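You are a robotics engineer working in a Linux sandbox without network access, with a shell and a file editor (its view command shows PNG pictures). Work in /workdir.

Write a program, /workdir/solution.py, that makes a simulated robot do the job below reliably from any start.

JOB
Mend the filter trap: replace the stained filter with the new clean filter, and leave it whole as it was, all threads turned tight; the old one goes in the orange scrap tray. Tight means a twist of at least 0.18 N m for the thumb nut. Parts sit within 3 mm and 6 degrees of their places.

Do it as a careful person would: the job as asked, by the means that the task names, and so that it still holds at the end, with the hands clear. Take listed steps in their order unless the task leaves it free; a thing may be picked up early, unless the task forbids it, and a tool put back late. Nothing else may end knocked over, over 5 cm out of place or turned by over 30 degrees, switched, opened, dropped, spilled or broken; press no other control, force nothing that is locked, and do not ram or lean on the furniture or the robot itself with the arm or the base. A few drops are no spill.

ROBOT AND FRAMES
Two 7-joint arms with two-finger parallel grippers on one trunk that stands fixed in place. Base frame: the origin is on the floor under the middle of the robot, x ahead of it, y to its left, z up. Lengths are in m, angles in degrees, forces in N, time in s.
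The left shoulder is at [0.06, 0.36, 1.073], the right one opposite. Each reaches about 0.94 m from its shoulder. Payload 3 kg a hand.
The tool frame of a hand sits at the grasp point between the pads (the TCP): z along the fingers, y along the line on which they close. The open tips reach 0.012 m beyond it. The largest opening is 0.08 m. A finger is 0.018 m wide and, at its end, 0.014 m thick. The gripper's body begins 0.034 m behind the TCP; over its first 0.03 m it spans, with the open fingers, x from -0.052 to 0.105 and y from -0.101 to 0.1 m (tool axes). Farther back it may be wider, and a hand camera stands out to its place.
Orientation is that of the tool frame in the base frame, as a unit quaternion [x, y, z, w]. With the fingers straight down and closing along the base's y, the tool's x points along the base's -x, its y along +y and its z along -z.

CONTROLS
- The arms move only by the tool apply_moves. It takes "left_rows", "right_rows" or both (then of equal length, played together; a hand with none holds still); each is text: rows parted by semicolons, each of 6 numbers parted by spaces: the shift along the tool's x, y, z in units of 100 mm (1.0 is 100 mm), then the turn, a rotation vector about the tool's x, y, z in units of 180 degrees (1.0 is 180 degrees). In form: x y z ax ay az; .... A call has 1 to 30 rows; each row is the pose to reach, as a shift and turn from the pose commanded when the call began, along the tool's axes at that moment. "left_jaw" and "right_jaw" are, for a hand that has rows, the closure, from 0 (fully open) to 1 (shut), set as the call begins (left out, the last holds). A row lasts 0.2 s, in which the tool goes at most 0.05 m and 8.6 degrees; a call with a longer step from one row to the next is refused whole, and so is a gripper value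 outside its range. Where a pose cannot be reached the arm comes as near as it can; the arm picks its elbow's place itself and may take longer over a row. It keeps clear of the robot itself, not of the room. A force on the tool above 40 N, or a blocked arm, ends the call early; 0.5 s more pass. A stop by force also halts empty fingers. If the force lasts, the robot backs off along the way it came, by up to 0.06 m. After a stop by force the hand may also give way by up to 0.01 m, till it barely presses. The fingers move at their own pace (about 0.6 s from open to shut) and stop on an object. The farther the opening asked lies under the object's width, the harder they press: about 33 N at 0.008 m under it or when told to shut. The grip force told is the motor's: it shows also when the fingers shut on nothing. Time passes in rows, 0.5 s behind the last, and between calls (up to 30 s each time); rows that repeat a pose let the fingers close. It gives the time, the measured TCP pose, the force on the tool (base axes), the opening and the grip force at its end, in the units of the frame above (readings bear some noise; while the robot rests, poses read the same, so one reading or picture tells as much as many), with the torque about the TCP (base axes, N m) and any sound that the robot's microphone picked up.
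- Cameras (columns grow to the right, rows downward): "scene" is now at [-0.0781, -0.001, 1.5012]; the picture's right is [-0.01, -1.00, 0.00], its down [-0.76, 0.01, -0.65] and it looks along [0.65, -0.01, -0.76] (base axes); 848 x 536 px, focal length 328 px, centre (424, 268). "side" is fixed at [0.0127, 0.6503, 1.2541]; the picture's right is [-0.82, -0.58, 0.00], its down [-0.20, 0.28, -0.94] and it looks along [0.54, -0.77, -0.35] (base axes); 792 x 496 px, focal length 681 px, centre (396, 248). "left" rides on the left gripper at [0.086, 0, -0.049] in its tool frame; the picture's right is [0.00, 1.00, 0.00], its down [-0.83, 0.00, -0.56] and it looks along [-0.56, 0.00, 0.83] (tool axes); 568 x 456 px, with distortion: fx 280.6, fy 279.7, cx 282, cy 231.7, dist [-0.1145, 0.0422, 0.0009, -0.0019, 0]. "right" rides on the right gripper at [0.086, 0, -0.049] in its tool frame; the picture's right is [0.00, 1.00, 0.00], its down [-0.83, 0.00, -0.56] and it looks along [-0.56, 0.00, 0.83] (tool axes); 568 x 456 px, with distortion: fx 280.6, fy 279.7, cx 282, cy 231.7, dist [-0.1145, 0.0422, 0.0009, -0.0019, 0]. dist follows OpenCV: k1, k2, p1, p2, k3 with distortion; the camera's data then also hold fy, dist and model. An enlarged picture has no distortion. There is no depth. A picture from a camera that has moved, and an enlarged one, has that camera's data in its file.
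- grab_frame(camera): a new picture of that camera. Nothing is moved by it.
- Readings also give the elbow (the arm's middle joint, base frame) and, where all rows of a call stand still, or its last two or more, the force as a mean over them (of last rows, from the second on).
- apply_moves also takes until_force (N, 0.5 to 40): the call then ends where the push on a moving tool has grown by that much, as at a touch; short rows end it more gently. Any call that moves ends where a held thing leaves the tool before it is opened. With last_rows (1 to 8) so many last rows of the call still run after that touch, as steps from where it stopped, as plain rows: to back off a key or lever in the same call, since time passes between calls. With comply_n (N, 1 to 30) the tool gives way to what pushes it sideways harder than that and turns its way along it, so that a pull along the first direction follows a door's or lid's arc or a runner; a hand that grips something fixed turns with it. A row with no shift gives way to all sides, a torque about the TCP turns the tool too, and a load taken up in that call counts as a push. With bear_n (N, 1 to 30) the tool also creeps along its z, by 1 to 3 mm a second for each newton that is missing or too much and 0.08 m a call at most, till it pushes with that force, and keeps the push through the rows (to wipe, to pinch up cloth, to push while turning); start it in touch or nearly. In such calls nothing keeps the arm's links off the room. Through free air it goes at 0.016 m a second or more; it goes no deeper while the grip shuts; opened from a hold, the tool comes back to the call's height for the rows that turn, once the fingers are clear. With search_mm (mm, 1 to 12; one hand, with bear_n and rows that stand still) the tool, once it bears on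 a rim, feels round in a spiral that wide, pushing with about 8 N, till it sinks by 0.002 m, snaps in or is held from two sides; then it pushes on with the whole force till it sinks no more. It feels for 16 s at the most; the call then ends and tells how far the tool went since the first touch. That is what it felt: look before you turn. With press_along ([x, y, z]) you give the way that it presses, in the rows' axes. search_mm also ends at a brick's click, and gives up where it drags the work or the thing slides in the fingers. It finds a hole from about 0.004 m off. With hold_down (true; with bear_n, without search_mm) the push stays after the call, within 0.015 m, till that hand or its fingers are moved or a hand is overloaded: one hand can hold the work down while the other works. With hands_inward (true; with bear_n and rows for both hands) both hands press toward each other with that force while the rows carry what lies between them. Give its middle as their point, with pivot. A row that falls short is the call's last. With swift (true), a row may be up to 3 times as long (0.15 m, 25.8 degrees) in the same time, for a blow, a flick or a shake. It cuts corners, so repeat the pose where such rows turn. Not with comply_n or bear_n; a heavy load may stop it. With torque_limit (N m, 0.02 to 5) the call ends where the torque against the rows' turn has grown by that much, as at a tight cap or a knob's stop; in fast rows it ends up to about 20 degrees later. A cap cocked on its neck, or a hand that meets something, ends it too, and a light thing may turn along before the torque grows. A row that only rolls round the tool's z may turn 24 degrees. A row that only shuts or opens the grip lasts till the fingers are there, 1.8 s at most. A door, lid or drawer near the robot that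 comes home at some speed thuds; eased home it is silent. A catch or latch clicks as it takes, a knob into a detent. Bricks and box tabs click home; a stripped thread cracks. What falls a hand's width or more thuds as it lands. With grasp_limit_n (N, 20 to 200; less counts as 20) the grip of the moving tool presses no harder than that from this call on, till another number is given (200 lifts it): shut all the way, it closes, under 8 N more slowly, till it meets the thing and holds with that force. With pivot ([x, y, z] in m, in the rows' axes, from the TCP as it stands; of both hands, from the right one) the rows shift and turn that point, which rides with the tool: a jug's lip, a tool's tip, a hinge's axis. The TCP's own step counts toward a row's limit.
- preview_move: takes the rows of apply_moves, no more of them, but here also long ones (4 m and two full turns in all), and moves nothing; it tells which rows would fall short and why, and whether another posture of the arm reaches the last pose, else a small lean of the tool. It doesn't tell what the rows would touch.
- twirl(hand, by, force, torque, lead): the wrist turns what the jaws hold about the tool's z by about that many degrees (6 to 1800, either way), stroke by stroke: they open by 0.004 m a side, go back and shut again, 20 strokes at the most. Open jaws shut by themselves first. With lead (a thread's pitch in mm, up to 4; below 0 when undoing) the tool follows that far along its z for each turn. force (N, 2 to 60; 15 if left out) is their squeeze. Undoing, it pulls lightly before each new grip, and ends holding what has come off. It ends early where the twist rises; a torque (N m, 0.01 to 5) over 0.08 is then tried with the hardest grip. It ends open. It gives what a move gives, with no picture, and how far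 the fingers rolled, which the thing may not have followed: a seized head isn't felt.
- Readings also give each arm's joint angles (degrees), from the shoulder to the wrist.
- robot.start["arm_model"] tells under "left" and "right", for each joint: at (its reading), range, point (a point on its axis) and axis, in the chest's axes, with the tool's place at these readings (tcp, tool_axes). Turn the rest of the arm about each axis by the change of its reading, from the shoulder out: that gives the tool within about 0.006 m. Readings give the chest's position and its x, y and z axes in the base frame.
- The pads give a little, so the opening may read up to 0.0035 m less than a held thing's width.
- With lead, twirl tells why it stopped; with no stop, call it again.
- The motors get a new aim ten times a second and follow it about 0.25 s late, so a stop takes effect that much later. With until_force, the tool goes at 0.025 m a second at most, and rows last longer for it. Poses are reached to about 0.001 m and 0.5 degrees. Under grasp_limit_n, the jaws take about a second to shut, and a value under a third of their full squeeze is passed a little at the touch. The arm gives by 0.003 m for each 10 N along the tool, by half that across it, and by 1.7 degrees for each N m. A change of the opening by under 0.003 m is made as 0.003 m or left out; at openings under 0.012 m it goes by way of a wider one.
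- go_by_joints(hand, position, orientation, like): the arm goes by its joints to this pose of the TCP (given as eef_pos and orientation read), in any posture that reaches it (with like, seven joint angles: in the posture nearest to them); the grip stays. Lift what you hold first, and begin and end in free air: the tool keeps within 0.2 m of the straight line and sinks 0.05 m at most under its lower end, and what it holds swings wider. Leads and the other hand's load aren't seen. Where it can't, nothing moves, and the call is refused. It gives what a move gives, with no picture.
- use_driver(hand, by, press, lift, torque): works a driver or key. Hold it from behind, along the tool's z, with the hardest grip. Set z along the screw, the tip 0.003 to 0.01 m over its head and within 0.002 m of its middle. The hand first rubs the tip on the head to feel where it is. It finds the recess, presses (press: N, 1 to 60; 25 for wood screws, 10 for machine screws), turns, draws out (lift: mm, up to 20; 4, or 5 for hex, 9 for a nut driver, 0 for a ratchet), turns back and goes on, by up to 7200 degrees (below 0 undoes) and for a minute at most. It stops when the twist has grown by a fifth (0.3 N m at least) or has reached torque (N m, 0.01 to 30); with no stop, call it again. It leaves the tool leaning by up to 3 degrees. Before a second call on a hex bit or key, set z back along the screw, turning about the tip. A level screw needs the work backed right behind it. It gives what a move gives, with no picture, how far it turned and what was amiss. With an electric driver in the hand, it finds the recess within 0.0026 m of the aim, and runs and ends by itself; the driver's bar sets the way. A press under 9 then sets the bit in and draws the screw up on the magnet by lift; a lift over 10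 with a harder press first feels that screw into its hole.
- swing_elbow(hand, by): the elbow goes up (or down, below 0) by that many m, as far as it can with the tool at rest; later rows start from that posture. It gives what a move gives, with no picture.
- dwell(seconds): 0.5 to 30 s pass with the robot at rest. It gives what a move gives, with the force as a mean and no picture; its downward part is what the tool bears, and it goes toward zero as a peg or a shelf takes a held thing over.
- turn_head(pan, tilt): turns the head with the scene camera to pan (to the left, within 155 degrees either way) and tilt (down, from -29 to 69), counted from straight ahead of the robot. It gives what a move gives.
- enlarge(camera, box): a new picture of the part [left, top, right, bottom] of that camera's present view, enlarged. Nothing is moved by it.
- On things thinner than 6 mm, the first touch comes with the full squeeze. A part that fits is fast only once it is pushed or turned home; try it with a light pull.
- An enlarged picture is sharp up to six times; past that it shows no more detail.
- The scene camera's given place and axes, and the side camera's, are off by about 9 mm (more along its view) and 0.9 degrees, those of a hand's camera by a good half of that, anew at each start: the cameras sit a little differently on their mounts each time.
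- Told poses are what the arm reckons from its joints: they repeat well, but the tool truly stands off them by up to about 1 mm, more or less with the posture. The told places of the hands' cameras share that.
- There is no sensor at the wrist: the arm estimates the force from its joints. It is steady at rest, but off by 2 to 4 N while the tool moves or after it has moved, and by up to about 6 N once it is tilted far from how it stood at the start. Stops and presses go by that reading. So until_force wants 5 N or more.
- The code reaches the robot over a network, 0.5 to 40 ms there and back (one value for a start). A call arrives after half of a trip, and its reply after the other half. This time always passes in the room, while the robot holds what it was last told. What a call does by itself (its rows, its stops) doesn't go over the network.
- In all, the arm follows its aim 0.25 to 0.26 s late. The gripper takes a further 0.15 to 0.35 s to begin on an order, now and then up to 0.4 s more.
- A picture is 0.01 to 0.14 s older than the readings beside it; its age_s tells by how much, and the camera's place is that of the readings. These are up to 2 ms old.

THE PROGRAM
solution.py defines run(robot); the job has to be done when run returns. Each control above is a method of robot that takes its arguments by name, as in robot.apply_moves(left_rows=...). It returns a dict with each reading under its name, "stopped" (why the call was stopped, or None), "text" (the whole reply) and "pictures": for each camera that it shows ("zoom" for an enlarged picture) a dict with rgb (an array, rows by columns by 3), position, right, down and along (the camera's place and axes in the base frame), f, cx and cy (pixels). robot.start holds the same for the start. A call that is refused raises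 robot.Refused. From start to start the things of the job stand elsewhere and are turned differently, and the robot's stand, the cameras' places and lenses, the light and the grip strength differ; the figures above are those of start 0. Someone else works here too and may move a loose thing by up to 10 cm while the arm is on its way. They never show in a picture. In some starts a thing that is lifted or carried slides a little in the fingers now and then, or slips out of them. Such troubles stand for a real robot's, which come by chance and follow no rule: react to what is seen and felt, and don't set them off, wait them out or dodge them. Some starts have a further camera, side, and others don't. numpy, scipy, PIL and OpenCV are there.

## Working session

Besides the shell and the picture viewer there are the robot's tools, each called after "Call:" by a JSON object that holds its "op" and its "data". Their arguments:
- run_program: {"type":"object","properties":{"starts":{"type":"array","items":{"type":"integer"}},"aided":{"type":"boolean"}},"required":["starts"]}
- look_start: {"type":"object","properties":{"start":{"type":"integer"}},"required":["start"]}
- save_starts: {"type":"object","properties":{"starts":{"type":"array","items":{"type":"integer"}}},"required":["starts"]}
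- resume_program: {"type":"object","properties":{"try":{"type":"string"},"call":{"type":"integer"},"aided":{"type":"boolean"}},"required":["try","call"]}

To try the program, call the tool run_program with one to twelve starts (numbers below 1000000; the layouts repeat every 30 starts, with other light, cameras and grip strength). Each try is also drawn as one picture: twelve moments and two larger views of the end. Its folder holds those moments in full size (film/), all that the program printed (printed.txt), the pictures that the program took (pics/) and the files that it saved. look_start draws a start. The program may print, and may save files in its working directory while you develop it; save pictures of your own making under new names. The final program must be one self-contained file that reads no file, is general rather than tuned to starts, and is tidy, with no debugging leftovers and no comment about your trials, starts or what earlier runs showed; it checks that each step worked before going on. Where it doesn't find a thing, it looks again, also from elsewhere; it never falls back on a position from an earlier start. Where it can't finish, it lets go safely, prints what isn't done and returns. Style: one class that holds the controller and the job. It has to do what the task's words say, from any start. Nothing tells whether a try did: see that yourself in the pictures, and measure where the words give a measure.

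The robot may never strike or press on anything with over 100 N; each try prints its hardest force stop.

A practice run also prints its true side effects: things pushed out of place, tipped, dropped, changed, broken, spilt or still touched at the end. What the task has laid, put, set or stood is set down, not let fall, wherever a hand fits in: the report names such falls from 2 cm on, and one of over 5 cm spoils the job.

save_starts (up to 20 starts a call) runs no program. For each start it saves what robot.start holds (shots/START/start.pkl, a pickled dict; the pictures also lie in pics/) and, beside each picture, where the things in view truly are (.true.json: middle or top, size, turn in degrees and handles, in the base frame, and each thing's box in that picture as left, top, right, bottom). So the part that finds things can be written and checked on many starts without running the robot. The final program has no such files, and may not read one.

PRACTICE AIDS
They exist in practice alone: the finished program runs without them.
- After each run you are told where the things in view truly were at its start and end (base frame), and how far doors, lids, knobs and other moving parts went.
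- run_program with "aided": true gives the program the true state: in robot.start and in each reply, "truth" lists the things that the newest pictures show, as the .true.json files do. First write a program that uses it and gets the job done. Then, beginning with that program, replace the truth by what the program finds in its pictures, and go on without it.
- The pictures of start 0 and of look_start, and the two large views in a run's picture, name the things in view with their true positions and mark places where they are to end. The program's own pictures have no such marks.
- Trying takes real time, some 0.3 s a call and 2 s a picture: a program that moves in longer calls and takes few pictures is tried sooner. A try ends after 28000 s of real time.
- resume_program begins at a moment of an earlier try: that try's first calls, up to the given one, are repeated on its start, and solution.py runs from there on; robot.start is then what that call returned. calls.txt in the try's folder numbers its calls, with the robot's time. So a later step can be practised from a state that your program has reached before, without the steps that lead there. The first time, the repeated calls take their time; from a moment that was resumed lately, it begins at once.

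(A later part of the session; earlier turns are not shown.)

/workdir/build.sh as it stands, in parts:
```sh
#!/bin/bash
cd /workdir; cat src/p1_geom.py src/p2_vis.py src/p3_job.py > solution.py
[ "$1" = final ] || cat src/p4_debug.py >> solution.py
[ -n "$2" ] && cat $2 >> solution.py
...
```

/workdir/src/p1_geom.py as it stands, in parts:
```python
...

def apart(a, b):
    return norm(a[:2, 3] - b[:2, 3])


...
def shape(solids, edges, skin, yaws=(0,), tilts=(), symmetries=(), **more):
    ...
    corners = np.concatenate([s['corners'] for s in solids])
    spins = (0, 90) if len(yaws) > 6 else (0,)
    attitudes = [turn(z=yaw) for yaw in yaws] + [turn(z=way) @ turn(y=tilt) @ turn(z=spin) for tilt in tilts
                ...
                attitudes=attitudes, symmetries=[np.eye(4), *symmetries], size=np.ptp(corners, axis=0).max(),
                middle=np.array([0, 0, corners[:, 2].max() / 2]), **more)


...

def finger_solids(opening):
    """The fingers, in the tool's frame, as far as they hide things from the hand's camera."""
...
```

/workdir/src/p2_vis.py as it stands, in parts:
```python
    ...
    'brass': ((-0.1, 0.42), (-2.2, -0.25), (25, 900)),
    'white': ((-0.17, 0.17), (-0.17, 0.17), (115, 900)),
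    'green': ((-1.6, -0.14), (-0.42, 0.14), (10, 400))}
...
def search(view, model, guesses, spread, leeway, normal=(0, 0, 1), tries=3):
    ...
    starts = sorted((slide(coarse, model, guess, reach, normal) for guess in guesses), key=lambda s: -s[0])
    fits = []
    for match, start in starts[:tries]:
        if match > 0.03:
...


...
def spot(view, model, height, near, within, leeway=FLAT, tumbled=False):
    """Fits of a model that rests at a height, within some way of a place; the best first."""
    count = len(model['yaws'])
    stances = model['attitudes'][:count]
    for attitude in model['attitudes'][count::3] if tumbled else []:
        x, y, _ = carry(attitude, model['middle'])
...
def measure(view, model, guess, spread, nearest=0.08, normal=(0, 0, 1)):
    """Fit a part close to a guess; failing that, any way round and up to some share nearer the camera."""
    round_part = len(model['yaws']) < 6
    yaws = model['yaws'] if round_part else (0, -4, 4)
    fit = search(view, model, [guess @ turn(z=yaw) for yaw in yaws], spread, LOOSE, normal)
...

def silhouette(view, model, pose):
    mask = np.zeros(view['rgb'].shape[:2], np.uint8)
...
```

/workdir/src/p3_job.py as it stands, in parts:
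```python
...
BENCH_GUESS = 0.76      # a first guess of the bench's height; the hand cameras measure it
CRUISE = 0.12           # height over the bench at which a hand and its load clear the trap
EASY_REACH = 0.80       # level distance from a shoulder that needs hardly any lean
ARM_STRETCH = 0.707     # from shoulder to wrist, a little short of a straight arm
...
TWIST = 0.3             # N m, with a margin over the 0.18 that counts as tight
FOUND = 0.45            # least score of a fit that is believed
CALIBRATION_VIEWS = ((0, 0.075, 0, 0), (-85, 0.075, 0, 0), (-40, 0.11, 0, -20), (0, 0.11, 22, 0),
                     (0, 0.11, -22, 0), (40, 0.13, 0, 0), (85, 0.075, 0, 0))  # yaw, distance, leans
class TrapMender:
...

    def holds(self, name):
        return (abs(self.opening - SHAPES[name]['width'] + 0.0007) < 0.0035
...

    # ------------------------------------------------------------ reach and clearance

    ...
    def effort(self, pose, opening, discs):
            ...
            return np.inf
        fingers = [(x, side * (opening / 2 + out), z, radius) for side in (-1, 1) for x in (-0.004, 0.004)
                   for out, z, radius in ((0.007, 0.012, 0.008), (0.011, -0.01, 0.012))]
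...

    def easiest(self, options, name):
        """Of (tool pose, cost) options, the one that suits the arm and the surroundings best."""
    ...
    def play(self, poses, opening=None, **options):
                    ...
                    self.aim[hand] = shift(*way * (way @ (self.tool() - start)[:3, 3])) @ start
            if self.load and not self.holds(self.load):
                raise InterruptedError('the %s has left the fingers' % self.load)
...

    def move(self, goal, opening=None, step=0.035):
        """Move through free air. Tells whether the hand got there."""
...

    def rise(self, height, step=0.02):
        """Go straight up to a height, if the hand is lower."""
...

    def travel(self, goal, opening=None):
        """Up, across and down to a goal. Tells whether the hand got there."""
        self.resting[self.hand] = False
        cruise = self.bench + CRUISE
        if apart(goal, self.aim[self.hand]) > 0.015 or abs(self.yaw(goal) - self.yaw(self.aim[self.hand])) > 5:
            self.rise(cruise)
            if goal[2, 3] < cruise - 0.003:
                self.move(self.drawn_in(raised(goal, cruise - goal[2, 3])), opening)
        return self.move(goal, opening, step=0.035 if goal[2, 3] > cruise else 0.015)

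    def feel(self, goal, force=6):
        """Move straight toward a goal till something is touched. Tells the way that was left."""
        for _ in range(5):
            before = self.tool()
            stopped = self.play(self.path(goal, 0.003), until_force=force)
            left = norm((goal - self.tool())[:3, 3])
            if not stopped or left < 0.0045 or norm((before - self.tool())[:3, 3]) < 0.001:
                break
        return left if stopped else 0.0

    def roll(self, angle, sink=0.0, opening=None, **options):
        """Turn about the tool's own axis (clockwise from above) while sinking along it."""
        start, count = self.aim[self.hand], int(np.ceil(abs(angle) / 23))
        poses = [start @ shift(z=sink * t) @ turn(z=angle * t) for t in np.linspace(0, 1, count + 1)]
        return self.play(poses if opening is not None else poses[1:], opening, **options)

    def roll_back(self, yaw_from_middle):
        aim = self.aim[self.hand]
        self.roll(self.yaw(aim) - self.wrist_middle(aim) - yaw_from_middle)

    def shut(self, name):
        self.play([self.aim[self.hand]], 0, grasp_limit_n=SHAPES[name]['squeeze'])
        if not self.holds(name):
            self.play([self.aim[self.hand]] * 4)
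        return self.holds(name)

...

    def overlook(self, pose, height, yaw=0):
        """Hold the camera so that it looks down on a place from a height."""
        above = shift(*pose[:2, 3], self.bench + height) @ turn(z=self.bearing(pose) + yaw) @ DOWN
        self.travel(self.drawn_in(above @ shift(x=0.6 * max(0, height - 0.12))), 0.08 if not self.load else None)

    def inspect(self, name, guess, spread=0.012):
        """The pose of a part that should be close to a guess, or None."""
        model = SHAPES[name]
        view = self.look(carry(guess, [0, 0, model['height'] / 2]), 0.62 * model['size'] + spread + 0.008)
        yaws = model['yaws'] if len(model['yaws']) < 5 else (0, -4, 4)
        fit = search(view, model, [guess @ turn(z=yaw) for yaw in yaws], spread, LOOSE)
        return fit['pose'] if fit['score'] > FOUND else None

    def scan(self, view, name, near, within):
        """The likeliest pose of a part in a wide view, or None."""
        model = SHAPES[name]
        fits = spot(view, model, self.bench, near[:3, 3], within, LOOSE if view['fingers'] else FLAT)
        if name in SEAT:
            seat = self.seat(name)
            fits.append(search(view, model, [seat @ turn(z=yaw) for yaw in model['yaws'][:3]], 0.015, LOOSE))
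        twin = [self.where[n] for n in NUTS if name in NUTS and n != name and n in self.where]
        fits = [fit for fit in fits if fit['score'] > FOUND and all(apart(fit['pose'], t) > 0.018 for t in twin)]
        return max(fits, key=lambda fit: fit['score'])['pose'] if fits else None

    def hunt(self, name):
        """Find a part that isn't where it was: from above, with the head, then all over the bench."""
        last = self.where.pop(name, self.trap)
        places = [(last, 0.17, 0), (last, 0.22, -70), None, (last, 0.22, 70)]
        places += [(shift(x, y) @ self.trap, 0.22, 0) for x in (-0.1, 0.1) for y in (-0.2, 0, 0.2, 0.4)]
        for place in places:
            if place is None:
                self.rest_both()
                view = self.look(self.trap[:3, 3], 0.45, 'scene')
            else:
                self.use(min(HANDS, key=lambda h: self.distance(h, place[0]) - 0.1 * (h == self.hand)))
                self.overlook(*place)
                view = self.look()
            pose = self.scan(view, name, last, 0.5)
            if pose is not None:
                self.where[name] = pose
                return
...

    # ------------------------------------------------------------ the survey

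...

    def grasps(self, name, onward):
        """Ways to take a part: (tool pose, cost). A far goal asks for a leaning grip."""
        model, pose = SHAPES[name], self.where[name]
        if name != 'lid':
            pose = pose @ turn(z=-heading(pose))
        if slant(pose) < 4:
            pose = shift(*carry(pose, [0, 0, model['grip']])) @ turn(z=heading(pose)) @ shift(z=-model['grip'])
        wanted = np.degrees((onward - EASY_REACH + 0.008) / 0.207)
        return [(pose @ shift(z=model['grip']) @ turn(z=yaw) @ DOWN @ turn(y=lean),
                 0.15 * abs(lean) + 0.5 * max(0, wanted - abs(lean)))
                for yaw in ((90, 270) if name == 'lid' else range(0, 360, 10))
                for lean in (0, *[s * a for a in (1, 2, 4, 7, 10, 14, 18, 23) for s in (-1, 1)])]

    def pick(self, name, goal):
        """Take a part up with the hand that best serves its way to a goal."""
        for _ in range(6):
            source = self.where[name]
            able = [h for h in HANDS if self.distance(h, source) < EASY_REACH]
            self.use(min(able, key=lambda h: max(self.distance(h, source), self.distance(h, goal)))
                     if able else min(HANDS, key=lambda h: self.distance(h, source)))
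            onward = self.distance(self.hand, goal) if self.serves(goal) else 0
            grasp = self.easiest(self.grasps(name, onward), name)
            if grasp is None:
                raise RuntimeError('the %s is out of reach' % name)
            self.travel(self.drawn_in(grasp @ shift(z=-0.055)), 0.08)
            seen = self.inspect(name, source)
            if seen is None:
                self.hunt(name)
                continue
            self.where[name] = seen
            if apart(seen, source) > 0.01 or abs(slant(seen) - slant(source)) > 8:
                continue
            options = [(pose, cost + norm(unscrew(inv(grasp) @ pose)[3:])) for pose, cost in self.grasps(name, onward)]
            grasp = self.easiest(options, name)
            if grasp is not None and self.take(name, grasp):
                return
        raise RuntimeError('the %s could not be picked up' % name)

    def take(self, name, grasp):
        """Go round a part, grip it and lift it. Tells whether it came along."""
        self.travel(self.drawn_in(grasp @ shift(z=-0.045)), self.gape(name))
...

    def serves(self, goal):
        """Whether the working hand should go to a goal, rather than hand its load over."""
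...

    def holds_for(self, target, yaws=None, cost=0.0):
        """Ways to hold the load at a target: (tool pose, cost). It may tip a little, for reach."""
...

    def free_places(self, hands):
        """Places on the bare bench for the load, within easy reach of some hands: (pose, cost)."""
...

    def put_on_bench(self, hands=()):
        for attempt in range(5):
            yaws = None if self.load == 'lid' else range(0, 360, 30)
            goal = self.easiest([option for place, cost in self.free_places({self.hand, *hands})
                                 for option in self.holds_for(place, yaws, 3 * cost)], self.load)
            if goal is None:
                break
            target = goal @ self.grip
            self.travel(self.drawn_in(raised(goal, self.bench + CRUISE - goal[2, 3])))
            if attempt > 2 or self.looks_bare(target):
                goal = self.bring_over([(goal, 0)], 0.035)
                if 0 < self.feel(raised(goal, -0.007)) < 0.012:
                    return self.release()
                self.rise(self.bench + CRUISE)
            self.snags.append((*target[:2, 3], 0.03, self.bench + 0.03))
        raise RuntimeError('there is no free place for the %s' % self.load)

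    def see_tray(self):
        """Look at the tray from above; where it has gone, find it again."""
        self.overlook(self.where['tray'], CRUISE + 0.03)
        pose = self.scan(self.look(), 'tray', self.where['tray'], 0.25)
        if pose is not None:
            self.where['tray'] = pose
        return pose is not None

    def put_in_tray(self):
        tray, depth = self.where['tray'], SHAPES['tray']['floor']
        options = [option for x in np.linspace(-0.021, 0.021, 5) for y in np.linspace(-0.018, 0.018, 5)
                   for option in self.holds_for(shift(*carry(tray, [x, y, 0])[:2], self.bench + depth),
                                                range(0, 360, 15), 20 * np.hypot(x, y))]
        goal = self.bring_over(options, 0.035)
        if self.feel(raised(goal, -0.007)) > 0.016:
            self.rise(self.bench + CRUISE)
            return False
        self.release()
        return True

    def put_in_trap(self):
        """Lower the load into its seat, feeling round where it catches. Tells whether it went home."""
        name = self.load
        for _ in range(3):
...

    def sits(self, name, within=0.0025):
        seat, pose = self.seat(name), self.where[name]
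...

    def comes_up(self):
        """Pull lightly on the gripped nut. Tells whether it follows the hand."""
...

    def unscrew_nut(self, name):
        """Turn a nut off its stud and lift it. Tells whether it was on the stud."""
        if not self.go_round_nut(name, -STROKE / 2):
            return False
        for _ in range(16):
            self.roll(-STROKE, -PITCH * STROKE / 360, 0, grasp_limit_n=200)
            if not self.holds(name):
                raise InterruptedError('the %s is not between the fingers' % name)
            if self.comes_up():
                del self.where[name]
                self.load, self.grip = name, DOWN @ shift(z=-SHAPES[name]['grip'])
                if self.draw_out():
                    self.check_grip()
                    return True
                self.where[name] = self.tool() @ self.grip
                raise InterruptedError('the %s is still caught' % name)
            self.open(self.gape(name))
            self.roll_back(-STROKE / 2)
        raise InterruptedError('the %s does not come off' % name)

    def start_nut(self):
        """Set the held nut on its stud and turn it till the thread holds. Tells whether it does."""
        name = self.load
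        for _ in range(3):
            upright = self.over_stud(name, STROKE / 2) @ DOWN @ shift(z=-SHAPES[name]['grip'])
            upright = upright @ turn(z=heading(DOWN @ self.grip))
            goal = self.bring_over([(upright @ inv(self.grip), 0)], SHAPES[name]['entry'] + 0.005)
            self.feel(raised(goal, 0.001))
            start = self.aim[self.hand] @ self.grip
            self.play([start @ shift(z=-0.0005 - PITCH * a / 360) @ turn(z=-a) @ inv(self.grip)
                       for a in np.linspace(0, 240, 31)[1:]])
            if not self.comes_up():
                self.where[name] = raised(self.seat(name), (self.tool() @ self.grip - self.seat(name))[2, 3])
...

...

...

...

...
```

```bash
cd /workdir && cp -r src src_bak2 && python - <<'EOF'
import re
p1=open('src/p1_geom.py').read(); p2=open('src/p2_vis.py').read(); p3=open('src/p3_job.py').read()
def rep(s, a, b):
    assert s.count(a)==1, (s.count(a), a)
    return s.replace(a,b)
def between(s, a, b, new):
    i=s.index(a); j=s.index(b,i); assert s.count(a)==1,(a,s.count(a))
    return s[:i]+new+s[j:]

# ---------------- p1
p1=rep(p1,'''def apart(a, b):''','''def lean(grip):
    """How far the tool has to lean about its y for a part in this grip to stand upright."""
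    return np.degrees(np.arctan2(grip[0, 2], -grip[2, 2]))


def apart(a, b):''')
p1=rep(p1,'''def finger_solids(opening):''','''def bottom(model, pose):
    return carry(pose, model['corners'])[:, 2].min()


def grounded(model, attitude):
    """A part in some attitude, with its middle over the origin and its lowest corner on the level."""
    return shift(*-carry(attitude, model['middle'])[:2], -bottom(model, attitude)) @ attitude


def likest(model, pose, other):
    """Of the poses in which a part looks the same, the one that is most like another."""
    axis = 2 if model['round'] else 0
    pose = max((pose @ same for same in model['symmetries']), key=lambda p: p[:3, axis] @ other[:3, axis])
    return pose @ turn(z=-heading(inv(other) @ pose)) if model['round'] else pose


def hand_discs(pose, opening):
    """The fingers (the first eight) and the hand as level discs: x, y, radius and height of the underside."""
    fingers = [(x, side * (opening / 2 + out), z, radius) for side in (-1, 1) for x in (-0.004, 0.004)
               for out, z, radius in ((0.007, 0.012, 0.008), (0.011, -0.01, 0.012))]
    body = [(x, y, -0.034, 0.014) for x in np.linspace(-0.042, 0.095, 7) for y in np.linspace(-0.09, 0.09, 9)]
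    discs = np.array(fingers + body)
    points = carry(pose, discs[:, :3])
    return np.c_[points[:, :2], discs[:, 3], points[:, 2] - discs[:, 3] * np.hypot(*pose[:2, 2])]


def gaps(these, those):
    """The level gaps between two sets of discs."""
    return norm(these[:, None, :2] - those[:, :2], axis=2) - these[:, 2:3] - those[:, 2]


def finger_solids(opening):''')
p1=rep(p1,'''                middle=np.array([0, 0, corners[:, 2].max() / 2]), **more)''','''                middle=np.array([0, 0, corners[:, 2].max() / 2]), round=len(yaws) < 6, **more)''')
p1=rep(p1,"spins = (0, 90) if len(yaws) > 6 else (0,)","spins = (0,) if len(yaws) < 6 else (0, 90)")

# ---------------- p2
p2=between(p2,"    count = len(model['yaws'])\n","    fits = []\n    for place, spread in patches","""    count = len(model['yaws'])
    stances = [grounded(model, a) for a in model['attitudes'][:count] + model['attitudes'][count::3] * tumbled]
""")
p2=between(p2,"    round_part = len(model['yaws']) < 6\n","def silhouette",'''    yaws = model['yaws'] if model['round'] else (0, -4, 4)
    fit = search(view, model, [guess @ turn(z=yaw) for yaw in yaws], spread, LOOSE, normal)
    if fit['score'] < SURE:
        middle = carry(guess, model['middle'])
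        ray = view['pose'][:3, 3] - middle
        guesses = [shift(*middle + share * ray) @ attitude @ shift(*-model['middle'])
                   for share in np.arange(-0.08, nearest + 0.01, 0.04) for attitude in model['attitudes']]
        rival = search(view, model, guesses, spread + 0.008, LOOSE, ray, 12)
        if rival['score'] > fit['score'] + 0.05:
            fit = rival
    return dict(fit, pose=likest(model, fit['pose'], guess))


''')
p2=rep(p2,"(115, 900)","(100, 900)")

# ---------------- p3
p3=rep(p3,"FOUND = 0.45            # least score of a fit that is believed\n","""LEANS = (-23, -18, -14, -10, -7, -4, -2, -1, 0, 1, 2, 4, 7, 10, 14, 18, 23, 33, 44)    # of a hand at the bench
""")
p3=rep(p3,"CRUISE = 0.12           # height over the bench at which a hand and its load clear the trap\n",
"""CRUISE = 0.12           # height over the bench at which a hand clears the trap
LOW, TALL = 0.035, 0.1  # heights that clear any loose part, and any strange thing
MARGIN = 0.01           # room kept round hand and load
""")
p3=between(p3,"    def holds(self, name):","    # ------------------------------------------------------------ reach",'''    def holds(self):
        return self.opening > 0.008 and self.reading[self.hand + '_finger_force'] > 8

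''')
p3=between(p3,"        fingers = [(x, side * (opening / 2 + out), z, radius) for side in (-1, 1) for x in (-0.004, 0.004)","    def easiest",'''        mine = hand_discs(pose, opening)
        height = mine[:, 3] - self.bench
        known = np.maximum(gaps(mine, discs), mine[:, 3:] - discs[:, 3]).min(0)
        strange = np.maximum(lookup(self.strange, mine) - mine[:, 2], height - 0.05)

        def tight(gap, wanted):
            return np.sum(np.square(np.clip(1 - gap / wanted, 0, 3)))

        return (tight(known, MARGIN) + 2 * tight(height[8:].min(), 0.015) + 2 * tight(height.min(), 0.001)
                + 0.6 * tight(strange[:8].min(), MARGIN) + 0.02 * tight(strange[8:].min(), MARGIN)
                + 0.3 * tight(0.002 - over, 0.008) + 0.2 * ((self.yaw(pose) - self.bearing(pose)) / 90) ** 2)

    def safe_height(self, pose, opening, discs):
        """The least height of the tool at which hand and load clear all that lies under a pose."""
        mine = hand_discs(pose, opening)
        if self.load:
            model, part = SHAPES[self.load], pose @ self.grip
            mine = np.r_[mine, [(*carry(part, [x, y, top / 2])[:2], radius, bottom(model, part))
                                for x, y, radius, top in model['discs']]]
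        known = np.where(gaps(mine, discs) < MARGIN, discs[:, 3] + MARGIN, 0).max(1)
        strange = self.bench + np.where(lookup(self.strange, mine) < mine[:, 2] + MARGIN, TALL, LOW)
        return pose[2, 3] + (np.maximum(known, strange) - mine[:, 3]).max()

''')
p3=rep(p3,"if self.load and not self.holds(self.load):","if self.load and not self.holds():")
p3=between(p3,"    def move(self, goal, opening=None, step=0.035):","    def rise",'''    def glide(self, poses, opening=None):
        """Send the hand through poses that should be free."""
        stopped = self.play(poses, opening)
        if stopped:
            if self.load:
                self.snags.append((*self.tool()[:2, 3], 0.04, self.tool()[2, 3]))
            raise InterruptedError('the %s hand was stopped: %s' % (self.hand, stopped))

    def move(self, goal, opening=None, step=0.035):
        """Move straight through free air."""
        for _ in range(2):
            self.glide(self.path(goal, step) + [goal], opening)
            miss = unscrew(inv(self.aim[self.hand]) @ self.tool())
            if norm(miss[:3]) < 0.002 and norm(miss[3:]) < 0.015:
                self.aim[self.hand] = self.aim[self.hand] @ screw(0.2 * miss)
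                return
            self.aim[self.hand] = self.tool()

''')
p3=between(p3,"    def travel(self, goal, opening=None):","    def feel",'''    def travel(self, goal, opening=None):
        """Take the empty hand up, across and down to a goal."""
        self.resting[self.hand] = False
        cruise = self.bench + CRUISE
        if apart(goal, self.aim[self.hand]) > 0.015 or abs(self.yaw(goal) - self.yaw(self.aim[self.hand])) > 5:
            self.rise(cruise)
            if goal[2, 3] < cruise - 0.003:
                self.move(self.drawn_in(raised(goal, cruise - goal[2, 3])), opening)
        self.move(goal, opening, step=0.035 if goal[2, 3] > cruise else 0.015)

    def convey(self, goal, step=0.012):
        """Carry the load to a goal, slowly and just clear of all that lies on the way."""
        start, discs = self.aim[self.hand], self.obstacles(self.load)
        poses = [start] + [self.drawn_in(pose) for pose in self.path(raised(goal, (start - goal)[2, 3]), step)]
        needs = np.array([self.safe_height(pose, self.opening, discs) for pose in poses])
        needs[[0, -1]] = np.maximum(needs[[0, -1]], [start[2, 3], goal[2, 3]])
        order = np.arange(len(poses))
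        heights = (needs - step * np.maximum(np.abs(order[:, None] - order) - 1, 0)).max(1)
        poses = [raised(pose, height - pose[2, 3]) for pose, height in zip(poses, heights)]
        self.glide(self.path(poses[0], step) + poses[1:])
        self.move(goal, step=step)

    def hover(self, name, grasp, back):
        """Hold the open hand some way back from a grasp, and clear of what stands round it."""
        pose = self.drawn_in(grasp @ shift(z=-back))
        lift = self.safe_height(pose, self.gape(name), self.obstacles(name)) - pose[2, 3]
        self.travel(self.drawn_in(raised(pose, max(lift, 0))), self.gape(name))

''')
p3=rep(p3,'''        if not self.holds(name):
            self.play([self.aim[self.hand]] * 4)
        return self.holds(name)''','''        if not self.holds():
            self.play([self.aim[self.hand]] * 4)
        return self.holds()''')
p3=between(p3,"    def overlook(self, pose, height, yaw=0):","    # ------------------------------------------------------------ the survey",'''    def overlook(self, pose, height, yaw=0):
        """Hold the camera so that it looks down on a place from a height."""
        above = shift(*pose[:2, 3], self.bench + height) @ turn(z=self.bearing(pose) + SIDE[self.hand] * yaw) @ DOWN
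        self.travel(self.drawn_in(above @ shift(x=0.6 * max(0, height - 0.12))), 0.08)

    def examine(self, name, guess, spread, **options):
        """The fit of a part in a close view of where it should be."""
        model = SHAPES[name]
        view = self.look(carry(guess, model['middle']), 0.62 * model['size'] + spread + 0.01)
        return measure(view, model, guess, spread, **options)

    def inspect(self, name):
        """Look whether a part is where it should be, and note how it lies. Tells whether it is there."""
        fit = self.examine(name, self.where[name], 0.012)
        if fit['score'] > FOUND:
            self.where[name] = fit['pose']
        return fit['score'] > FOUND

    def check_grip(self):
        """Measure how the load sits in the fingers. Tells whether it is seen there."""
        tool = self.tool()
        sight = (tool - tool @ self.mount[self.hand])[:3, 3]
        fit = self.examine(self.load, tool @ self.grip, 0.004, normal=sight)
        grip = inv(tool) @ fit['pose']
        seen = fit['score'] > FOUND and abs(carry(grip, [0, 0, SHAPES[self.load]['waist']])[1]) < 0.005
        if seen:
            self.grip = grip
        return seen

    def is_twin(self, name, pose):
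        return name in NUTS and any(apart(pose, self.where[nut]) < 0.018 for nut in NUTS if nut in self.where)

    def candidates(self, view, name):
        """Where a lost part may be in a wide view: on the bench, on the trap or in its seat. The likeliest first."""
        model, middle = SHAPES[name], self.trap[:3, 3]
        fits = spot(view, model, self.bench, middle, 0.7, LOOSE if view['fingers'] else FLAT, tumbled=True)
        if name in SEAT:
            fits += spot(view, model, self.bench + 0.04, middle, 0.09, LOOSE, tumbled=True)
            fits.append(search(view, model, [self.seat(name)], 0.015, LOOSE))
        found = []
        for fit in sorted(fits, key=lambda f: -f['score']):
            if fit['score'] > 0.15 and not self.is_twin(name, fit['pose']):
                found += [fit['pose']] * all(apart(fit['pose'], other) > 0.01 for other in found)
        return found[:3]

    def hunt(self, name):
        """Find a part that isn't where it was: from above, with the head, then all over the bench."""
        last, best = self.where.pop(name, self.trap), dict(score=0.0)
        places = [(last, 0.17, 0), (last, 0.2, -70), None, (last, 0.2, 70), (last, 0.2, -150)]
        places += [(shift(x, y) @ self.trap, 0.22, 0) for x in (-0.12, 0.1) for y in (-0.4, -0.2, 0, 0.2, 0.4)]
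        for count, place in enumerate(places):
            if place is None:
                self.rest_both()
                view = self.look(self.trap[:3, 3], 0.55, 'scene')
                places[count + 1:count + 1] = [(pose, 0.17, 0) for pose in self.candidates(view, name)]
                continue
            self.use(min(HANDS, key=lambda h: self.distance(h, place[0]) - 0.1 * (h == self.hand)))
            self.overlook(*place)
            for guess in self.candidates(self.look(), name):
                fit = self.examine(name, guess, 0.008, nearest=0.32)
                if fit['score'] > best['score'] and not self.is_twin(name, fit['pose']):
                    best = fit
                if best['score'] > SURE:
                    break
            if best['score'] > (SURE if count < 3 else FOUND):
                self.where[name] = likest(SHAPES[name], best['pose'], shift() @ turn(z=heading(last)))
                return
        raise RuntimeError('the %s is nowhere to be seen' % name)

''')
p3=p3.replace("shift() @ turn(z=heading(last))","turn(z=heading(last))")
p3=between(p3,"    def grasps(self, name, onward):","    def serves",'''    def grasps(self, name, onward):
        """Ways to take a part: (tool pose, cost). The grip leans for a far goal, or to right a tumbled part."""
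        model, pose = SHAPES[name], self.where[name]
        point = carry(pose, [0, 0, model['grip' if slant(pose) < 25 else 'waist']])
        axis = pose[:3, 2] if slant(pose) > 4 else np.array([0, 0, 1])
        floor = max(self.bench, bottom(model, pose))
        wanted = 0 if name in NUTS else max(0, np.degrees((onward - EASY_REACH + 0.008) / 0.207))
        yaws = np.degrees(np.arctan2(axis[1], axis[0])) + np.arange(0, 360, 10)
        options = []
        for yaw in yaws if model['round'] else heading(pose) + np.array([90, 270]):
            tool = shift(*point) @ turn(z=yaw) @ DOWN
            _, y, z = axis @ tool[:3, :3]
            tip = np.clip(np.degrees(np.arctan(-y / z)), -25, 25) if abs(z) > 0.7 else 0
            tool = tool @ turn(x=tip)
            x, y, z = axis @ tool[:3, :3]
            tumble, askew = np.degrees([np.arctan2(x, -z), np.arcsin(abs(y))])
            leans = {*LEANS, *np.clip(np.round(np.array(LEANS) - tumble), LEANS[0], LEANS[-1])}
            for angle in sorted(leans) if askew < 15 or not model['round'] else ():
                grasp, held = tool @ turn(y=angle), wrap(tumble + angle)
                tips = carry(grasp, level(oblong(0.009, model['width'] / 2 + 0.01), 0.012))[:, 2].min()
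                options.append((raised(grasp, max(0, floor + 0.002 - tips)),
                                0.15 * abs(held) + 0.3 * max(0, LEANS[0] - held, held - LEANS[-1]) + 0.3 * askew
                                + 0.1 * abs(tip) + 0.5 * np.clip(wanted + held, 0, wanted)))
        return options

    def pick(self, name, goal):
        """Take a part up with the hand that best serves its way to a goal."""
        for _ in range(7):
            source = self.where[name]
            able = [h for h in HANDS if self.distance(h, source) < EASY_REACH]
            self.use(min(able, key=lambda h: max(self.distance(h, source), self.distance(h, goal)))
                     if able else min(HANDS, key=lambda h: self.distance(h, source)))
            onward = self.distance(self.hand, goal) if self.serves(goal) else 0
            grasp = self.easiest(self.grasps(name, onward), name)
            if grasp is None:
                raise RuntimeError('the %s is out of reach' % name)
            self.hover(name, grasp, 0.055)
            if not self.inspect(name):
                self.hunt(name)
            elif apart(self.where[name], source) < 0.01 and slant(inv(source) @ self.where[name]) < 8:
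                grasp = self.easiest([(pose, cost + norm(unscrew(inv(grasp) @ pose)[3:]))
                                      for pose, cost in self.grasps(name, onward)], name)
                if grasp is not None and self.take(name, grasp):
                    return
        raise RuntimeError('the %s could not be picked up' % name)

    def take(self, name, grasp):
        """Go round a part, grip it and lift it. Tells whether it came along."""
        self.hover(name, grasp, 0.045)
        if self.feel(grasp, 9) > 0.003:
            self.snags += [(*carry(self.tool(), [0, side * (self.opening / 2 + 0.007), 0])[:2], 0.002,
                            self.tool()[2, 3] - 0.012) for side in (-1, 1)]
        elif self.shut(name):
            self.load, self.grip = name, inv(self.tool()) @ self.where.pop(name)
            self.snags = []
            if self.draw_out() and (self.check_grip() or abs(self.opening - SHAPES[name]['width']) < 0.006):
                return True
            self.feel(grasp)
            self.where[name] = self.tool() @ self.grip
        self.let_go(name)
        return False

    def draw_out(self):
        """Lift the load gently off what it sits on. Tells whether it came free."""
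        lift = SHAPES[self.load]['entry'] + 0.008
        return self.feel(self.drawn_in(raised(self.aim[self.hand], lift)), 15) < 0.004

    def let_go(self, name):
        self.open(self.gape(name))
        self.move(self.drawn_in(self.aim[self.hand] @ shift(z=-0.055)), step=0.015)

    def well_held(self):
        return abs(lean(self.grip)) < (6 if self.load in NUTS else 25)

''')
p3=between(p3,"    def holds_for(self, target, yaws=None, cost=0.0):","    def free_places",'''    def holds_for(self, target, yaws, cost=0.0):
        """Ways to hold the load on a target: (tool pose, cost). It is upright, as far as lean and reach allow."""
        stance, limited = np.eye(4), np.clip(lean(self.grip), LEANS[0], LEANS[-1] + 6)
        if limited != lean(self.grip):
            stance = grounded(SHAPES[self.load], DOWN @ turn(y=limited) @ self.grip)
        angle = np.radians(self.bearing(target))
        outward = np.array([np.sin(angle), -np.cos(angle), 0])
        tips = (0,) if self.distance(self.hand, target) < EASY_REACH - 0.03 else (0, 1, 2, 3.5)
        return [(shift(*target[:3, 3]) @ turn(*tip * outward) @ shift(*-target[:3, 3]) @ target @ turn(z=yaw)
                 @ stance @ inv(self.grip), cost + 0.25 * tip ** 2) for yaw in yaws for tip in tips]

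    def bring_over(self, options, height):
        """Hold the load a height over its place. Gives the tool's goal, or None if the load has shifted."""
        goal, grip = self.easiest(options, self.load), self.grip
        if goal is None:
            raise InterruptedError('the %s cannot be held at its place' % self.load)
        self.convey(self.drawn_in(raised(goal, height + 0.01)))
        self.check_grip()
        change = grip @ inv(self.grip)
        if norm(change[:3, 3]) > 0.008 or slant(change) > 5:
            return None
        self.move(raised(goal @ change, height), step=0.01)
        return goal @ change

    def release(self):
        """Let go of the load where it stands. Tells whether it is then seen there."""
        name = self.load
        self.where[name] = self.tool() @ self.grip
        self.let_go(name)
        return self.inspect(name)

''')
p3=between(p3,"    def put_on_bench(self, hands=()):","    def sits",'''    def put_on_bench(self, hands=()):
        """Set the load down on a free place. Tells whether it is seen to stand there."""
        name = self.load
        for attempt in range(7):
            yaws = range(0, 360, 30 if SHAPES[name]['round'] else 180)
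            options = [option for place, cost in self.free_places({self.hand, *hands})
                       for option in self.holds_for(place, yaws, 3 * cost)]
            goal = self.bring_over(options, LOW)
            if goal is None:
                continue
            place = shift(*(goal @ self.grip)[:2, 3], self.bench) @ turn(z=heading(goal @ self.grip))
            if attempt > 3 or self.looks_bare(place):
                if self.feel(raised(goal, -0.007)) < (0.012 if self.well_held() else 0.022):
                    return self.release() and slant(self.where[name]) < 6
                self.draw_out()
            self.snags.append((*place[:2, 3], 0.03, self.bench + 0.03))
        raise RuntimeError('there is no free place for the %s' % name)

    def put_in_tray(self):
        """Set the load down in the tray, once that is seen under it. Tells whether it went in."""
        for _ in range(4):
            tray, floor = self.where['tray'], self.bench + SHAPES['tray']['floor']
            options = [option for x in np.linspace(-0.021, 0.021, 5) for y in np.linspace(-0.018, 0.018, 5)
                       for option in self.holds_for(shift(*carry(tray, [x, y, 0])[:2], floor),
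                                                    range(0, 360, 15), 20 * np.hypot(x, y))]
            goal = self.bring_over(options, LOW)
            if not (self.inspect('tray') and self.well_held()):
                break
            if goal is not None and apart(tray, self.where['tray']) < 0.004:
                if self.feel(raised(goal, -0.007)) > 0.016:
                    break
                self.release()
                return True
        return False

    def put_in_trap(self):
        """Lower the load into its seat, feeling round where it catches. Tells whether it went home."""
        name = self.load
        for _ in range(4):
            if not self.well_held():
                break
            seat = self.seat(name)
            options = (self.holds_for(seat, range(0, 360, 10)) if SHAPES[name]['round']
                       else self.holds_for(seat, [0]) + self.holds_for(seat, [180], 2))
            goal = self.bring_over(options, SHAPES[name]['entry'] + 0.005)
            if goal is None:
                continue
            self.feel(raised(goal, -0.004))
            if self.tool()[2, 3] > goal[2, 3] + 0.0025:
                self.play([self.aim[self.hand]], bear_n=8, search_mm=2.5)
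                self.feel(raised(self.aim[self.hand], goal[2, 3] - 0.004 - self.aim[self.hand][2, 3]))
            if self.tool()[2, 3] < goal[2, 3] + 0.0025:
                return self.release()
            self.draw_out()
        return False

    def in_tray(self, name):
        x, y, z = carry(inv(self.where['tray']) @ self.where[name], SHAPES[name]['middle'])
        return abs(x) < 0.04 and abs(y) < 0.036 and z < 0.03

''')
p3=between(p3,"    def sits(self, name, within=0.0025):","    def comes_up",'''    def sits(self, name):
        seat, pose = self.seat(name), self.where[name]
        return apart(pose, seat) < 0.0025 and abs(pose[2, 3] - seat[2, 3]) < 0.0025 and slant(pose) < 5

    # ------------------------------------------------------------ the nuts

    def on_stud(self, name):
        seat, pose = self.seat(name), self.where[name]
        return name in NUTS and apart(pose, seat) < 0.004 and pose[2, 3] > seat[2, 3] - 0.006 and slant(pose) < 12

    def over_stud(self, name, yaw_from_middle):
        """The tool pose that grips a nut on its stud, leaning no more than the reach demands."""
        at = shift(*carry(self.where.get(name, self.seat(name)), [0, 0, SHAPES[name]['grip']]))
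        angle = np.radians(self.bearing(at))
        sway = norm(carry(inv(self.grip), [0, 0, -0.207])[:2]) if self.load else 0
        for tip in np.arange(0, 6, 0.5):
            pose = (at @ turn(tip * np.sin(angle), -tip * np.cos(angle))
                    @ turn(z=self.wrist_middle(at) + yaw_from_middle) @ DOWN)
            if self.stretch(pose) + sway < ARM_STRETCH:
                return pose
        raise InterruptedError('the stud of the %s is out of reach' % name)

    def go_round_nut(self, name, yaw_from_middle):
        """Bring the open fingers round a nut that is on its stud. Tells whether it is there."""
        self.use(min(HANDS, key=lambda h: self.distance(h, self.seat(name))))
        self.travel(self.over_stud(name, yaw_from_middle) @ shift(z=-0.05), self.gape(name))
        if not self.inspect(name):
            self.hunt(name)
            return False
        if not self.on_stud(name):
            return False
        self.where[name] = raised(self.seat(name), max(0, (self.where[name] - self.seat(name))[2, 3]))
        if self.feel(self.over_stud(name, yaw_from_middle), 9) > 0.003:
            raise InterruptedError('the fingers do not get round the %s' % name)
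        return True

''')
p3=between(p3,"    def unscrew_nut(self, name):","    def carry_out",'''    def unscrew_nut(self, name):
        """Turn a nut off its stud and lift it; the open fingers are round it."""
        for _ in range(16):
            self.roll(-STROKE, -PITCH * STROKE / 360, 0, grasp_limit_n=200)
            if not self.holds():
                raise InterruptedError('the %s is not between the fingers' % name)
            if self.comes_up():
                seated = self.where.pop(name)
                self.load, self.grip = name, DOWN @ shift(z=-SHAPES[name]['grip'])
                if self.draw_out():
                    self.check_grip()
                    return
                self.feel(seated @ shift(z=SHAPES[name]['entry']) @ turn(z=heading(inv(seated) @ self.tool() @ self.grip))
                          @ inv(self.grip))
                self.where[name] = seated
            self.open(self.gape(name))
            self.roll_back(-STROKE / 2)
        raise InterruptedError('the %s does not come off' % name)

    def start_nut(self):
        """Set the held nut on its stud and turn it till the thread holds. Tells whether it does."""
        name = self.load
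        for _ in range(4):
            if not self.well_held():
                break
            upright = self.over_stud(name, STROKE / 2) @ DOWN @ shift(z=-SHAPES[name]['grip'])
            upright = upright @ turn(z=heading(DOWN @ self.grip))
            goal = self.bring_over([(upright @ inv(self.grip), 0)], SHAPES[name]['entry'] + 0.005)
            if goal is None:
                continue
            self.feel(raised(goal, 0.001))
            start = self.aim[self.hand] @ self.grip
            self.play([start @ shift(z=-0.0005 - PITCH * a / 360) @ turn(z=-a) @ inv(self.grip)
                       for a in np.linspace(0, 240, 31)[1:]])
            if not self.comes_up():
                self.where[name] = raised(self.seat(name), (self.tool() @ self.grip - self.seat(name))[2, 3])
                self.open(self.gape(name))
                return True
            self.draw_out()
        return False

    def tighten_nut(self, name):
        """Run a started nut down and tighten it; the open fingers are round it. Tells whether it is tight."""
        tight, lowest = False, self.seat(name)[2, 3]
        for _ in range(20):
            self.roll_back(STROKE / 2)
            self.move(self.over_stud(name, STROKE / 2))
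            if not self.shut(name):
                break
            sink = min(PITCH * STROKE / 360, max(0, self.where[name][2, 3] - lowest))
            stopped = self.roll(STROKE, sink, torque_limit=TWIST)
            self.where[name] = raised(self.where[name], -sink)
            self.open(self.gape(name))
            tight = (stopped or not sink) and self.twist_holds()
            if tight:
                break
        self.let_go(name)
        return self.inspect(name) and tight and self.sits(name)

    def twist_holds(self):
        """Try the nut with the hardest grip. Tells whether it stands the twist."""
        reply = self.call('twirl', hand=self.hand, by=90, force=30, torque=TWIST, lead=1000 * PITCH)
        self.aim[self.hand] = self.tool()
        return 'torque asked for' in reply['text']

    # ------------------------------------------------------------ the steps

    def set_aside(self, name):
        if not self.on_stud(name):
            self.pick(name, self.where[name])
        elif self.go_round_nut(name, -STROKE / 2):
            self.unscrew_nut(name)
        return self.load and self.put_on_bench()

    def fetch(self, name, goal):
        """Get a part well into the hand that serves a goal, by way of the bench if need be."""
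        for _ in range(5):
            self.pick(name, goal)
            if self.serves(goal) and self.well_held():
                return
            self.put_on_bench({self.hand, min(HANDS, key=lambda h: self.distance(h, goal))})
        raise RuntimeError('the %s cannot be held as it has to be' % name)

    def scrap(self, name):
        if not self.in_tray(name):
            self.fetch(name, self.where['tray'])
            if not self.put_in_tray():
                self.put_on_bench()
        if not self.inspect('tray'):
            self.hunt('tray')
        return self.in_tray(name)

    def fit(self, name):
        self.fetch(name, self.seat(name))
        if self.put_in_trap():
            return self.sits(name)
        if self.load:
            self.put_on_bench()
        return False

    def screw_on(self, name):
        if not self.on_stud(name):
            self.fetch(name, self.seat(name))
            if not self.start_nut():
                self.put_on_bench()
                return False
        elif not self.go_round_nut(name, STROKE / 2):
            return False
        if self.tighten_nut(name):
            return True
        self.set_aside(name)
        return False

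    def recover(self):
        """After a mishap: set down what is still held, and find what has fallen."""
        name, self.load = self.load, None
        if name and self.shut(name):
            self.load = name
            if self.draw_out():
                self.put_on_bench()
                return
        if name:
            self.where[name] = self.tool() @ self.grip
        self.open(self.gape(name or NUTS[0]) if name or self.opening < 0.03 else self.opening)
        self.rise(self.bench + CRUISE)
        if name:
            self.hunt(name)

''')
p3=rep(p3,"lambda: self.load and self.holds(self.load) and self.put_on_bench()","lambda: self.load and self.holds() and self.put_on_bench()")
open('src/p1_geom.py','w').write(p1);open('src/p2_vis.py','w').write(p2);open('src/p3_job.py','w').write(p3)
EOF
./build.sh final; python -m pyflakes solution.py 2>&1 | head; ls runs/014_start32 | grep -v -E 'view|dbg|state' ; grep -n -i -E "left the|RECOVER|HUNT" runs/014_start32/log.txt runs/014_start58/log.txt | cut -c1-330 | head -20
```

```text
1402 solution.py
python3.13: No module named pyflakes
calls.txt
film
film.png
log.txt
pics
printed.txt
solution.py
runs/014_start32/log.txt:87:   #84 t136.9 move l 11 {} [619.  196.  879.9] yaw35 F [0.1, -0.6, 0.5] Tz 0.09 op 0.0 31.5 stopped in row 6 (left hand): the held thing left the tool; the commanded pose is now the measured one 
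runs/014_start32/log.txt:88:RECOVER first nut call 84
runs/014_start32/log.txt:90:   #86 t140.0 recover l 1 {'seconds': 1.5} [619.  196.  879.9] yaw35 F [0.1, -0.9, 0.4] Tz 0.06 op 0.036 0.0  
runs/014_start32/log.txt:91:HUNT first nut
runs/014_start32/log.txt:93:  look 20 hunt 
runs/014_start32/log.txt:99:HUNT first nut
runs/014_start32/log.txt:102:  look 22 hunt 
runs/014_start32/log.txt:108:HUNT first nut
runs/014_start32/log.txt:111:  look 24 hunt 
runs/014_start32/log.txt:117:HUNT first nut
runs/014_start32/log.txt:120:  look 26 hunt 
runs/014_start32/log.txt:126:HUNT first nut
runs/014_start32/log.txt:129:  look 28 hunt 
runs/014_start32/log.txt:135:HUNT first nut
runs/014_start32/log.txt:138:  look 30 hunt 
runs/014_start32/log.txt:144:HUNT first nut
runs/014_start32/log.txt:147:  look 32 hunt 
runs/014_start58/log.txt:92:   #89 t148.2 move l 11 {} [678.2  93.1 880.5] yaw4 F [-0.1, -0.5, -0.2] Tz -0.01 op 0.0 34.1 stopped in row 10 (left hand): the held thing left the tool; the commanded pose is now the measured one 
runs/014_start58/log.txt:93:RECOVER first nut call 89
runs/014_start58/log.txt:95:   #91 t151.6 recover l 1 {'seconds': 1.5} [678.2  93.5 880.2] yaw4 F [-0.3, -0.3, 0.4] Tz -0.02 op 0.036 0.0  
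```

```bash
cd /workdir && cat > ed.py <<'EOF'
class F:
    def __init__(s, p): s.p=p; s.t=open(p).read()
    def rep(s, a, b):
        assert s.t.count(a)==1, (s.t.count(a), a)
        s.t=s.t.replace(a,b)
    def between(s, a, b, new):
        assert s.t.count(a)==1,(a,s.t.count(a))
        i=s.t.index(a); j=s.t.index(b,i); s.t=s.t[:i]+new+s.t[j:]
    def save(s): open(s.p,'w').write(s.t)
EOF
python - <<'EOF'
from ed import F
p=F('src/p3_job.py')
p.between("            if self.comes_up():\n                seated","            self.open(self.gape(name))\n            self.roll_back(-STROKE / 2)",'''            start = self.aim[self.hand]
            if self.comes_up():
                seated = self.where.pop(name)
                self.load, self.grip = name, DOWN @ shift(z=-SHAPES[name]['grip'])
                if self.draw_out():
                    self.check_grip()
                    return
                self.feel(start)
                self.where[name] = seated
''')
p.rep("self.open(self.gape(name or NUTS[0]) if name or self.opening < 0.03 else self.opening)","self.open(max(self.opening, self.gape(name or NUTS[0])))")
p.between("    def inspect(self, name):","    def check_grip",'''    def inspect(self, name):
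        """Look whether a part is where it should be, and note how it lies. Tells whether it is there."""
        fit = self.examine(name, self.where[name], 0.012)
        if fit['score'] > FOUND:
            self.where[name] = fit['pose']
        return fit['score'] > FOUND

    def locate(self, name):
        """See how a part lies, hunting for it if need be. Tells whether it was where it should be."""
        there = self.inspect(name)
        if not there:
            self.hunt(name)
        return there

''')
p.rep('''            if not self.inspect(name):
                self.hunt(name)
            elif apart(self.where[name], source) < 0.01 and slant(inv(source) @ self.where[name]) < 8:''','''            if self.locate(name) and apart(self.where[name], source) < 0.01 and slant(inv(source) @ self.where[name]) < 8:''')
p.rep('''        if not self.inspect(name):
            self.hunt(name)
            return False
        if not self.on_stud(name):
            return False''','''        if not (self.locate(name) and self.on_stud(name)):
            return False''')
p.rep('''        """Let go of the load where it stands. Tells whether it is then seen there."""''','''        """Let go of the load where it stands, and see how it lies."""''')
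p.rep('''        self.let_go(name)
        return self.inspect(name)
''','''        self.let_go(name)
        self.locate(name)
''')
p.rep('''                if self.feel(raised(goal, -0.007)) < (0.012 if self.well_held() else 0.022):
                    return self.release() and slant(self.where[name]) < 6
''','''                if 0 < self.feel(raised(goal, -0.007)) < (0.012 if self.well_held() else 0.022):
                    self.release()
                    return slant(self.where[name]) < 8
''')
p.rep('''                return self.release()
            self.draw_out()''','''                self.release()
                return True
            self.draw_out()''')
p.rep('''        return self.inspect(name) and tight and self.sits(name)''','''        self.locate(name)
        return tight and self.sits(name)''')
p.rep('''        if not self.inspect('tray'):
            self.hunt('tray')
''','''        self.locate('tray')
''')
p.rep('''        if self.load:
            self.put_on_bench()
        return False
''','''        self.put_on_bench()
        return False
''')
p.rep('''            stance = grounded(SHAPES[self.load], DOWN @ turn(y=limited) @ self.grip)
''','''            attitude = DOWN @ turn(y=limited) @ self.grip
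            stance = grounded(SHAPES[self.load], turn(z=-heading(attitude)) @ attitude)
''')
p.rep("count < 3 else","count < 5 else")
p.rep("def hover(self, name, grasp, back):","def hover(self, name, grasp):")
p.rep("grasp @ shift(z=-back)","grasp @ shift(z=-0.05)")
p.rep("self.hover(name, grasp, 0.055)","self.hover(name, grasp)")
p.rep("self.hover(name, grasp, 0.045)","self.hover(name, grasp)")
p.between("    def withdraw(self):","    def mend",'''    def empty_hand(self):
        """Set down what is still held: on a free place, else on whatever lies under it."""
        if self.load and self.holds():
            try:
                self.put_on_bench()
            except (InterruptedError, RuntimeError):
                if self.load and self.holds():
                    self.feel(raised(self.aim[self.hand], self.bench - self.tool()[2, 3]))
        if self.traps:
            self.open(max(self.opening, self.gape(self.load or NUTS[0])))

    def withdraw(self):
        for action in (self.empty_hand, self.rest_both):
            try:
                action()
            except (InterruptedError, self.robot.Refused) as trouble:
                print('While withdrawing: %s.' % trouble)

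''')
p.save()

d=F('src/p4_debug.py')
d.rep("[0, 0, SHAPES[name]['height'] / 2]","SHAPES[name]['middle']")
d.between("    def inspect(self, name, *a, **k):","    def measure_trap",'''    def examine(self, name, *a, **k):
        t0 = time.time(); f = super().examine(name, *a, **k)
        log('  SEE', sys._getframe(1).f_code.co_name, name, self.err(name, f['pose']), 'score %.2f' % f['score'], '%.1fs' % (time.time() - t0)); return f
    def candidates(self, view, name):
        t0 = time.time(); ps = super().candidates(view, name)
        log('  CANDIDATES', name, [self.err(name, p) for p in ps], '%.1fs' % (time.time() - t0)); return ps
    def check_grip(self, *a, **k):
        r = super().check_grip(*a, **k); g = self.grip @ shift(z=SHAPES[self.load]['grip'])
        log('  GRIP', self.load, r, g[:3, 3] * 1000, 'lean %.1f side %.1f' % (lean(self.grip), np.degrees(g[1, 2]))); return r
    def take(self, name, grasp):
        log('  TAKE', name, 'yaw %.0f lean %.0f held %.0f effort %.2f' % (self.yaw(grasp), lean(inv(grasp)), lean(inv(grasp) @ self.where[name]), self.effort(grasp, self.gape(name), self.obstacles(name))))
        return super().take(name, grasp)
    drops = 0
    def glide(self, poses, opening=None):
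        if INJECT and self.load and sys._getframe(1).f_code.co_name == 'convey' and len(poses) > 4:
            if not hasattr(self, 'rng'): self.rng = np.random.default_rng(int(1e6 * self.trap[0, 3]) + SEED)
            if self.drops < INJECT and self.rng.random() < CHANCE:
                self.drops += 1; k = int(self.rng.integers(1, len(poses) - 1)); super().glide(poses[:k])
                if self.rng.random() < WILD:
                    self.move(self.drawn_in(raised(self.aim[self.hand], 0.035)))
                    self.move(self.drawn_in(self.aim[self.hand] @ turn(y=self.rng.uniform(20, 50)))); poses = poses[:k] + [self.aim[self.hand]] * 3
                log('INJECT', self.load, 'at', (self.tool() @ self.grip - self.trap)[:3, 3] * 1000); print('(injected drop of the %s)' % self.load)
                self.play(poses[k:k + 5], self.opening + 0.008); self.play([self.aim[self.hand]] * 3)
        super().glide(poses, opening)
''')
d.rep("        sc = max([f['score'] for _, _, f in _state['fits']], default=0)\n","")
d.rep("return s + ' score %.2f' % sc","return s")
d.rep("_LOG = []","INJECT, CHANCE, WILD, SEED = 0, 0.3, 0.0, 0")
d.rep("        if control == 'twirl' and self.truth:\n            oo = super().call(\"enlarge\", camera=self.hand, box=[150,150,420,400])\n            self.ncall += 1; log('  NUTS', [(t['centre'], t['yaw']) for t in oo.get(\"truth\") or [] if t['name'] == 'thumb nut'], [k for k in o if 'roll' in k])\n",
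"        for l in o.get('text', '').split('\\n'):\n            if any(w in l for w in ('crack', 'thud', 'click', 'sound', 'heard')): log('  SOUND', l[:200])\n")
d.save()
EOF
./build.sh; awk 'length>120' src/p[123]*.py
```

```text
1513 solution.py
            if self.locate(name) and apart(self.where[name], source) < 0.01 and slant(inv(source) @ self.where[name]) < 8:
```

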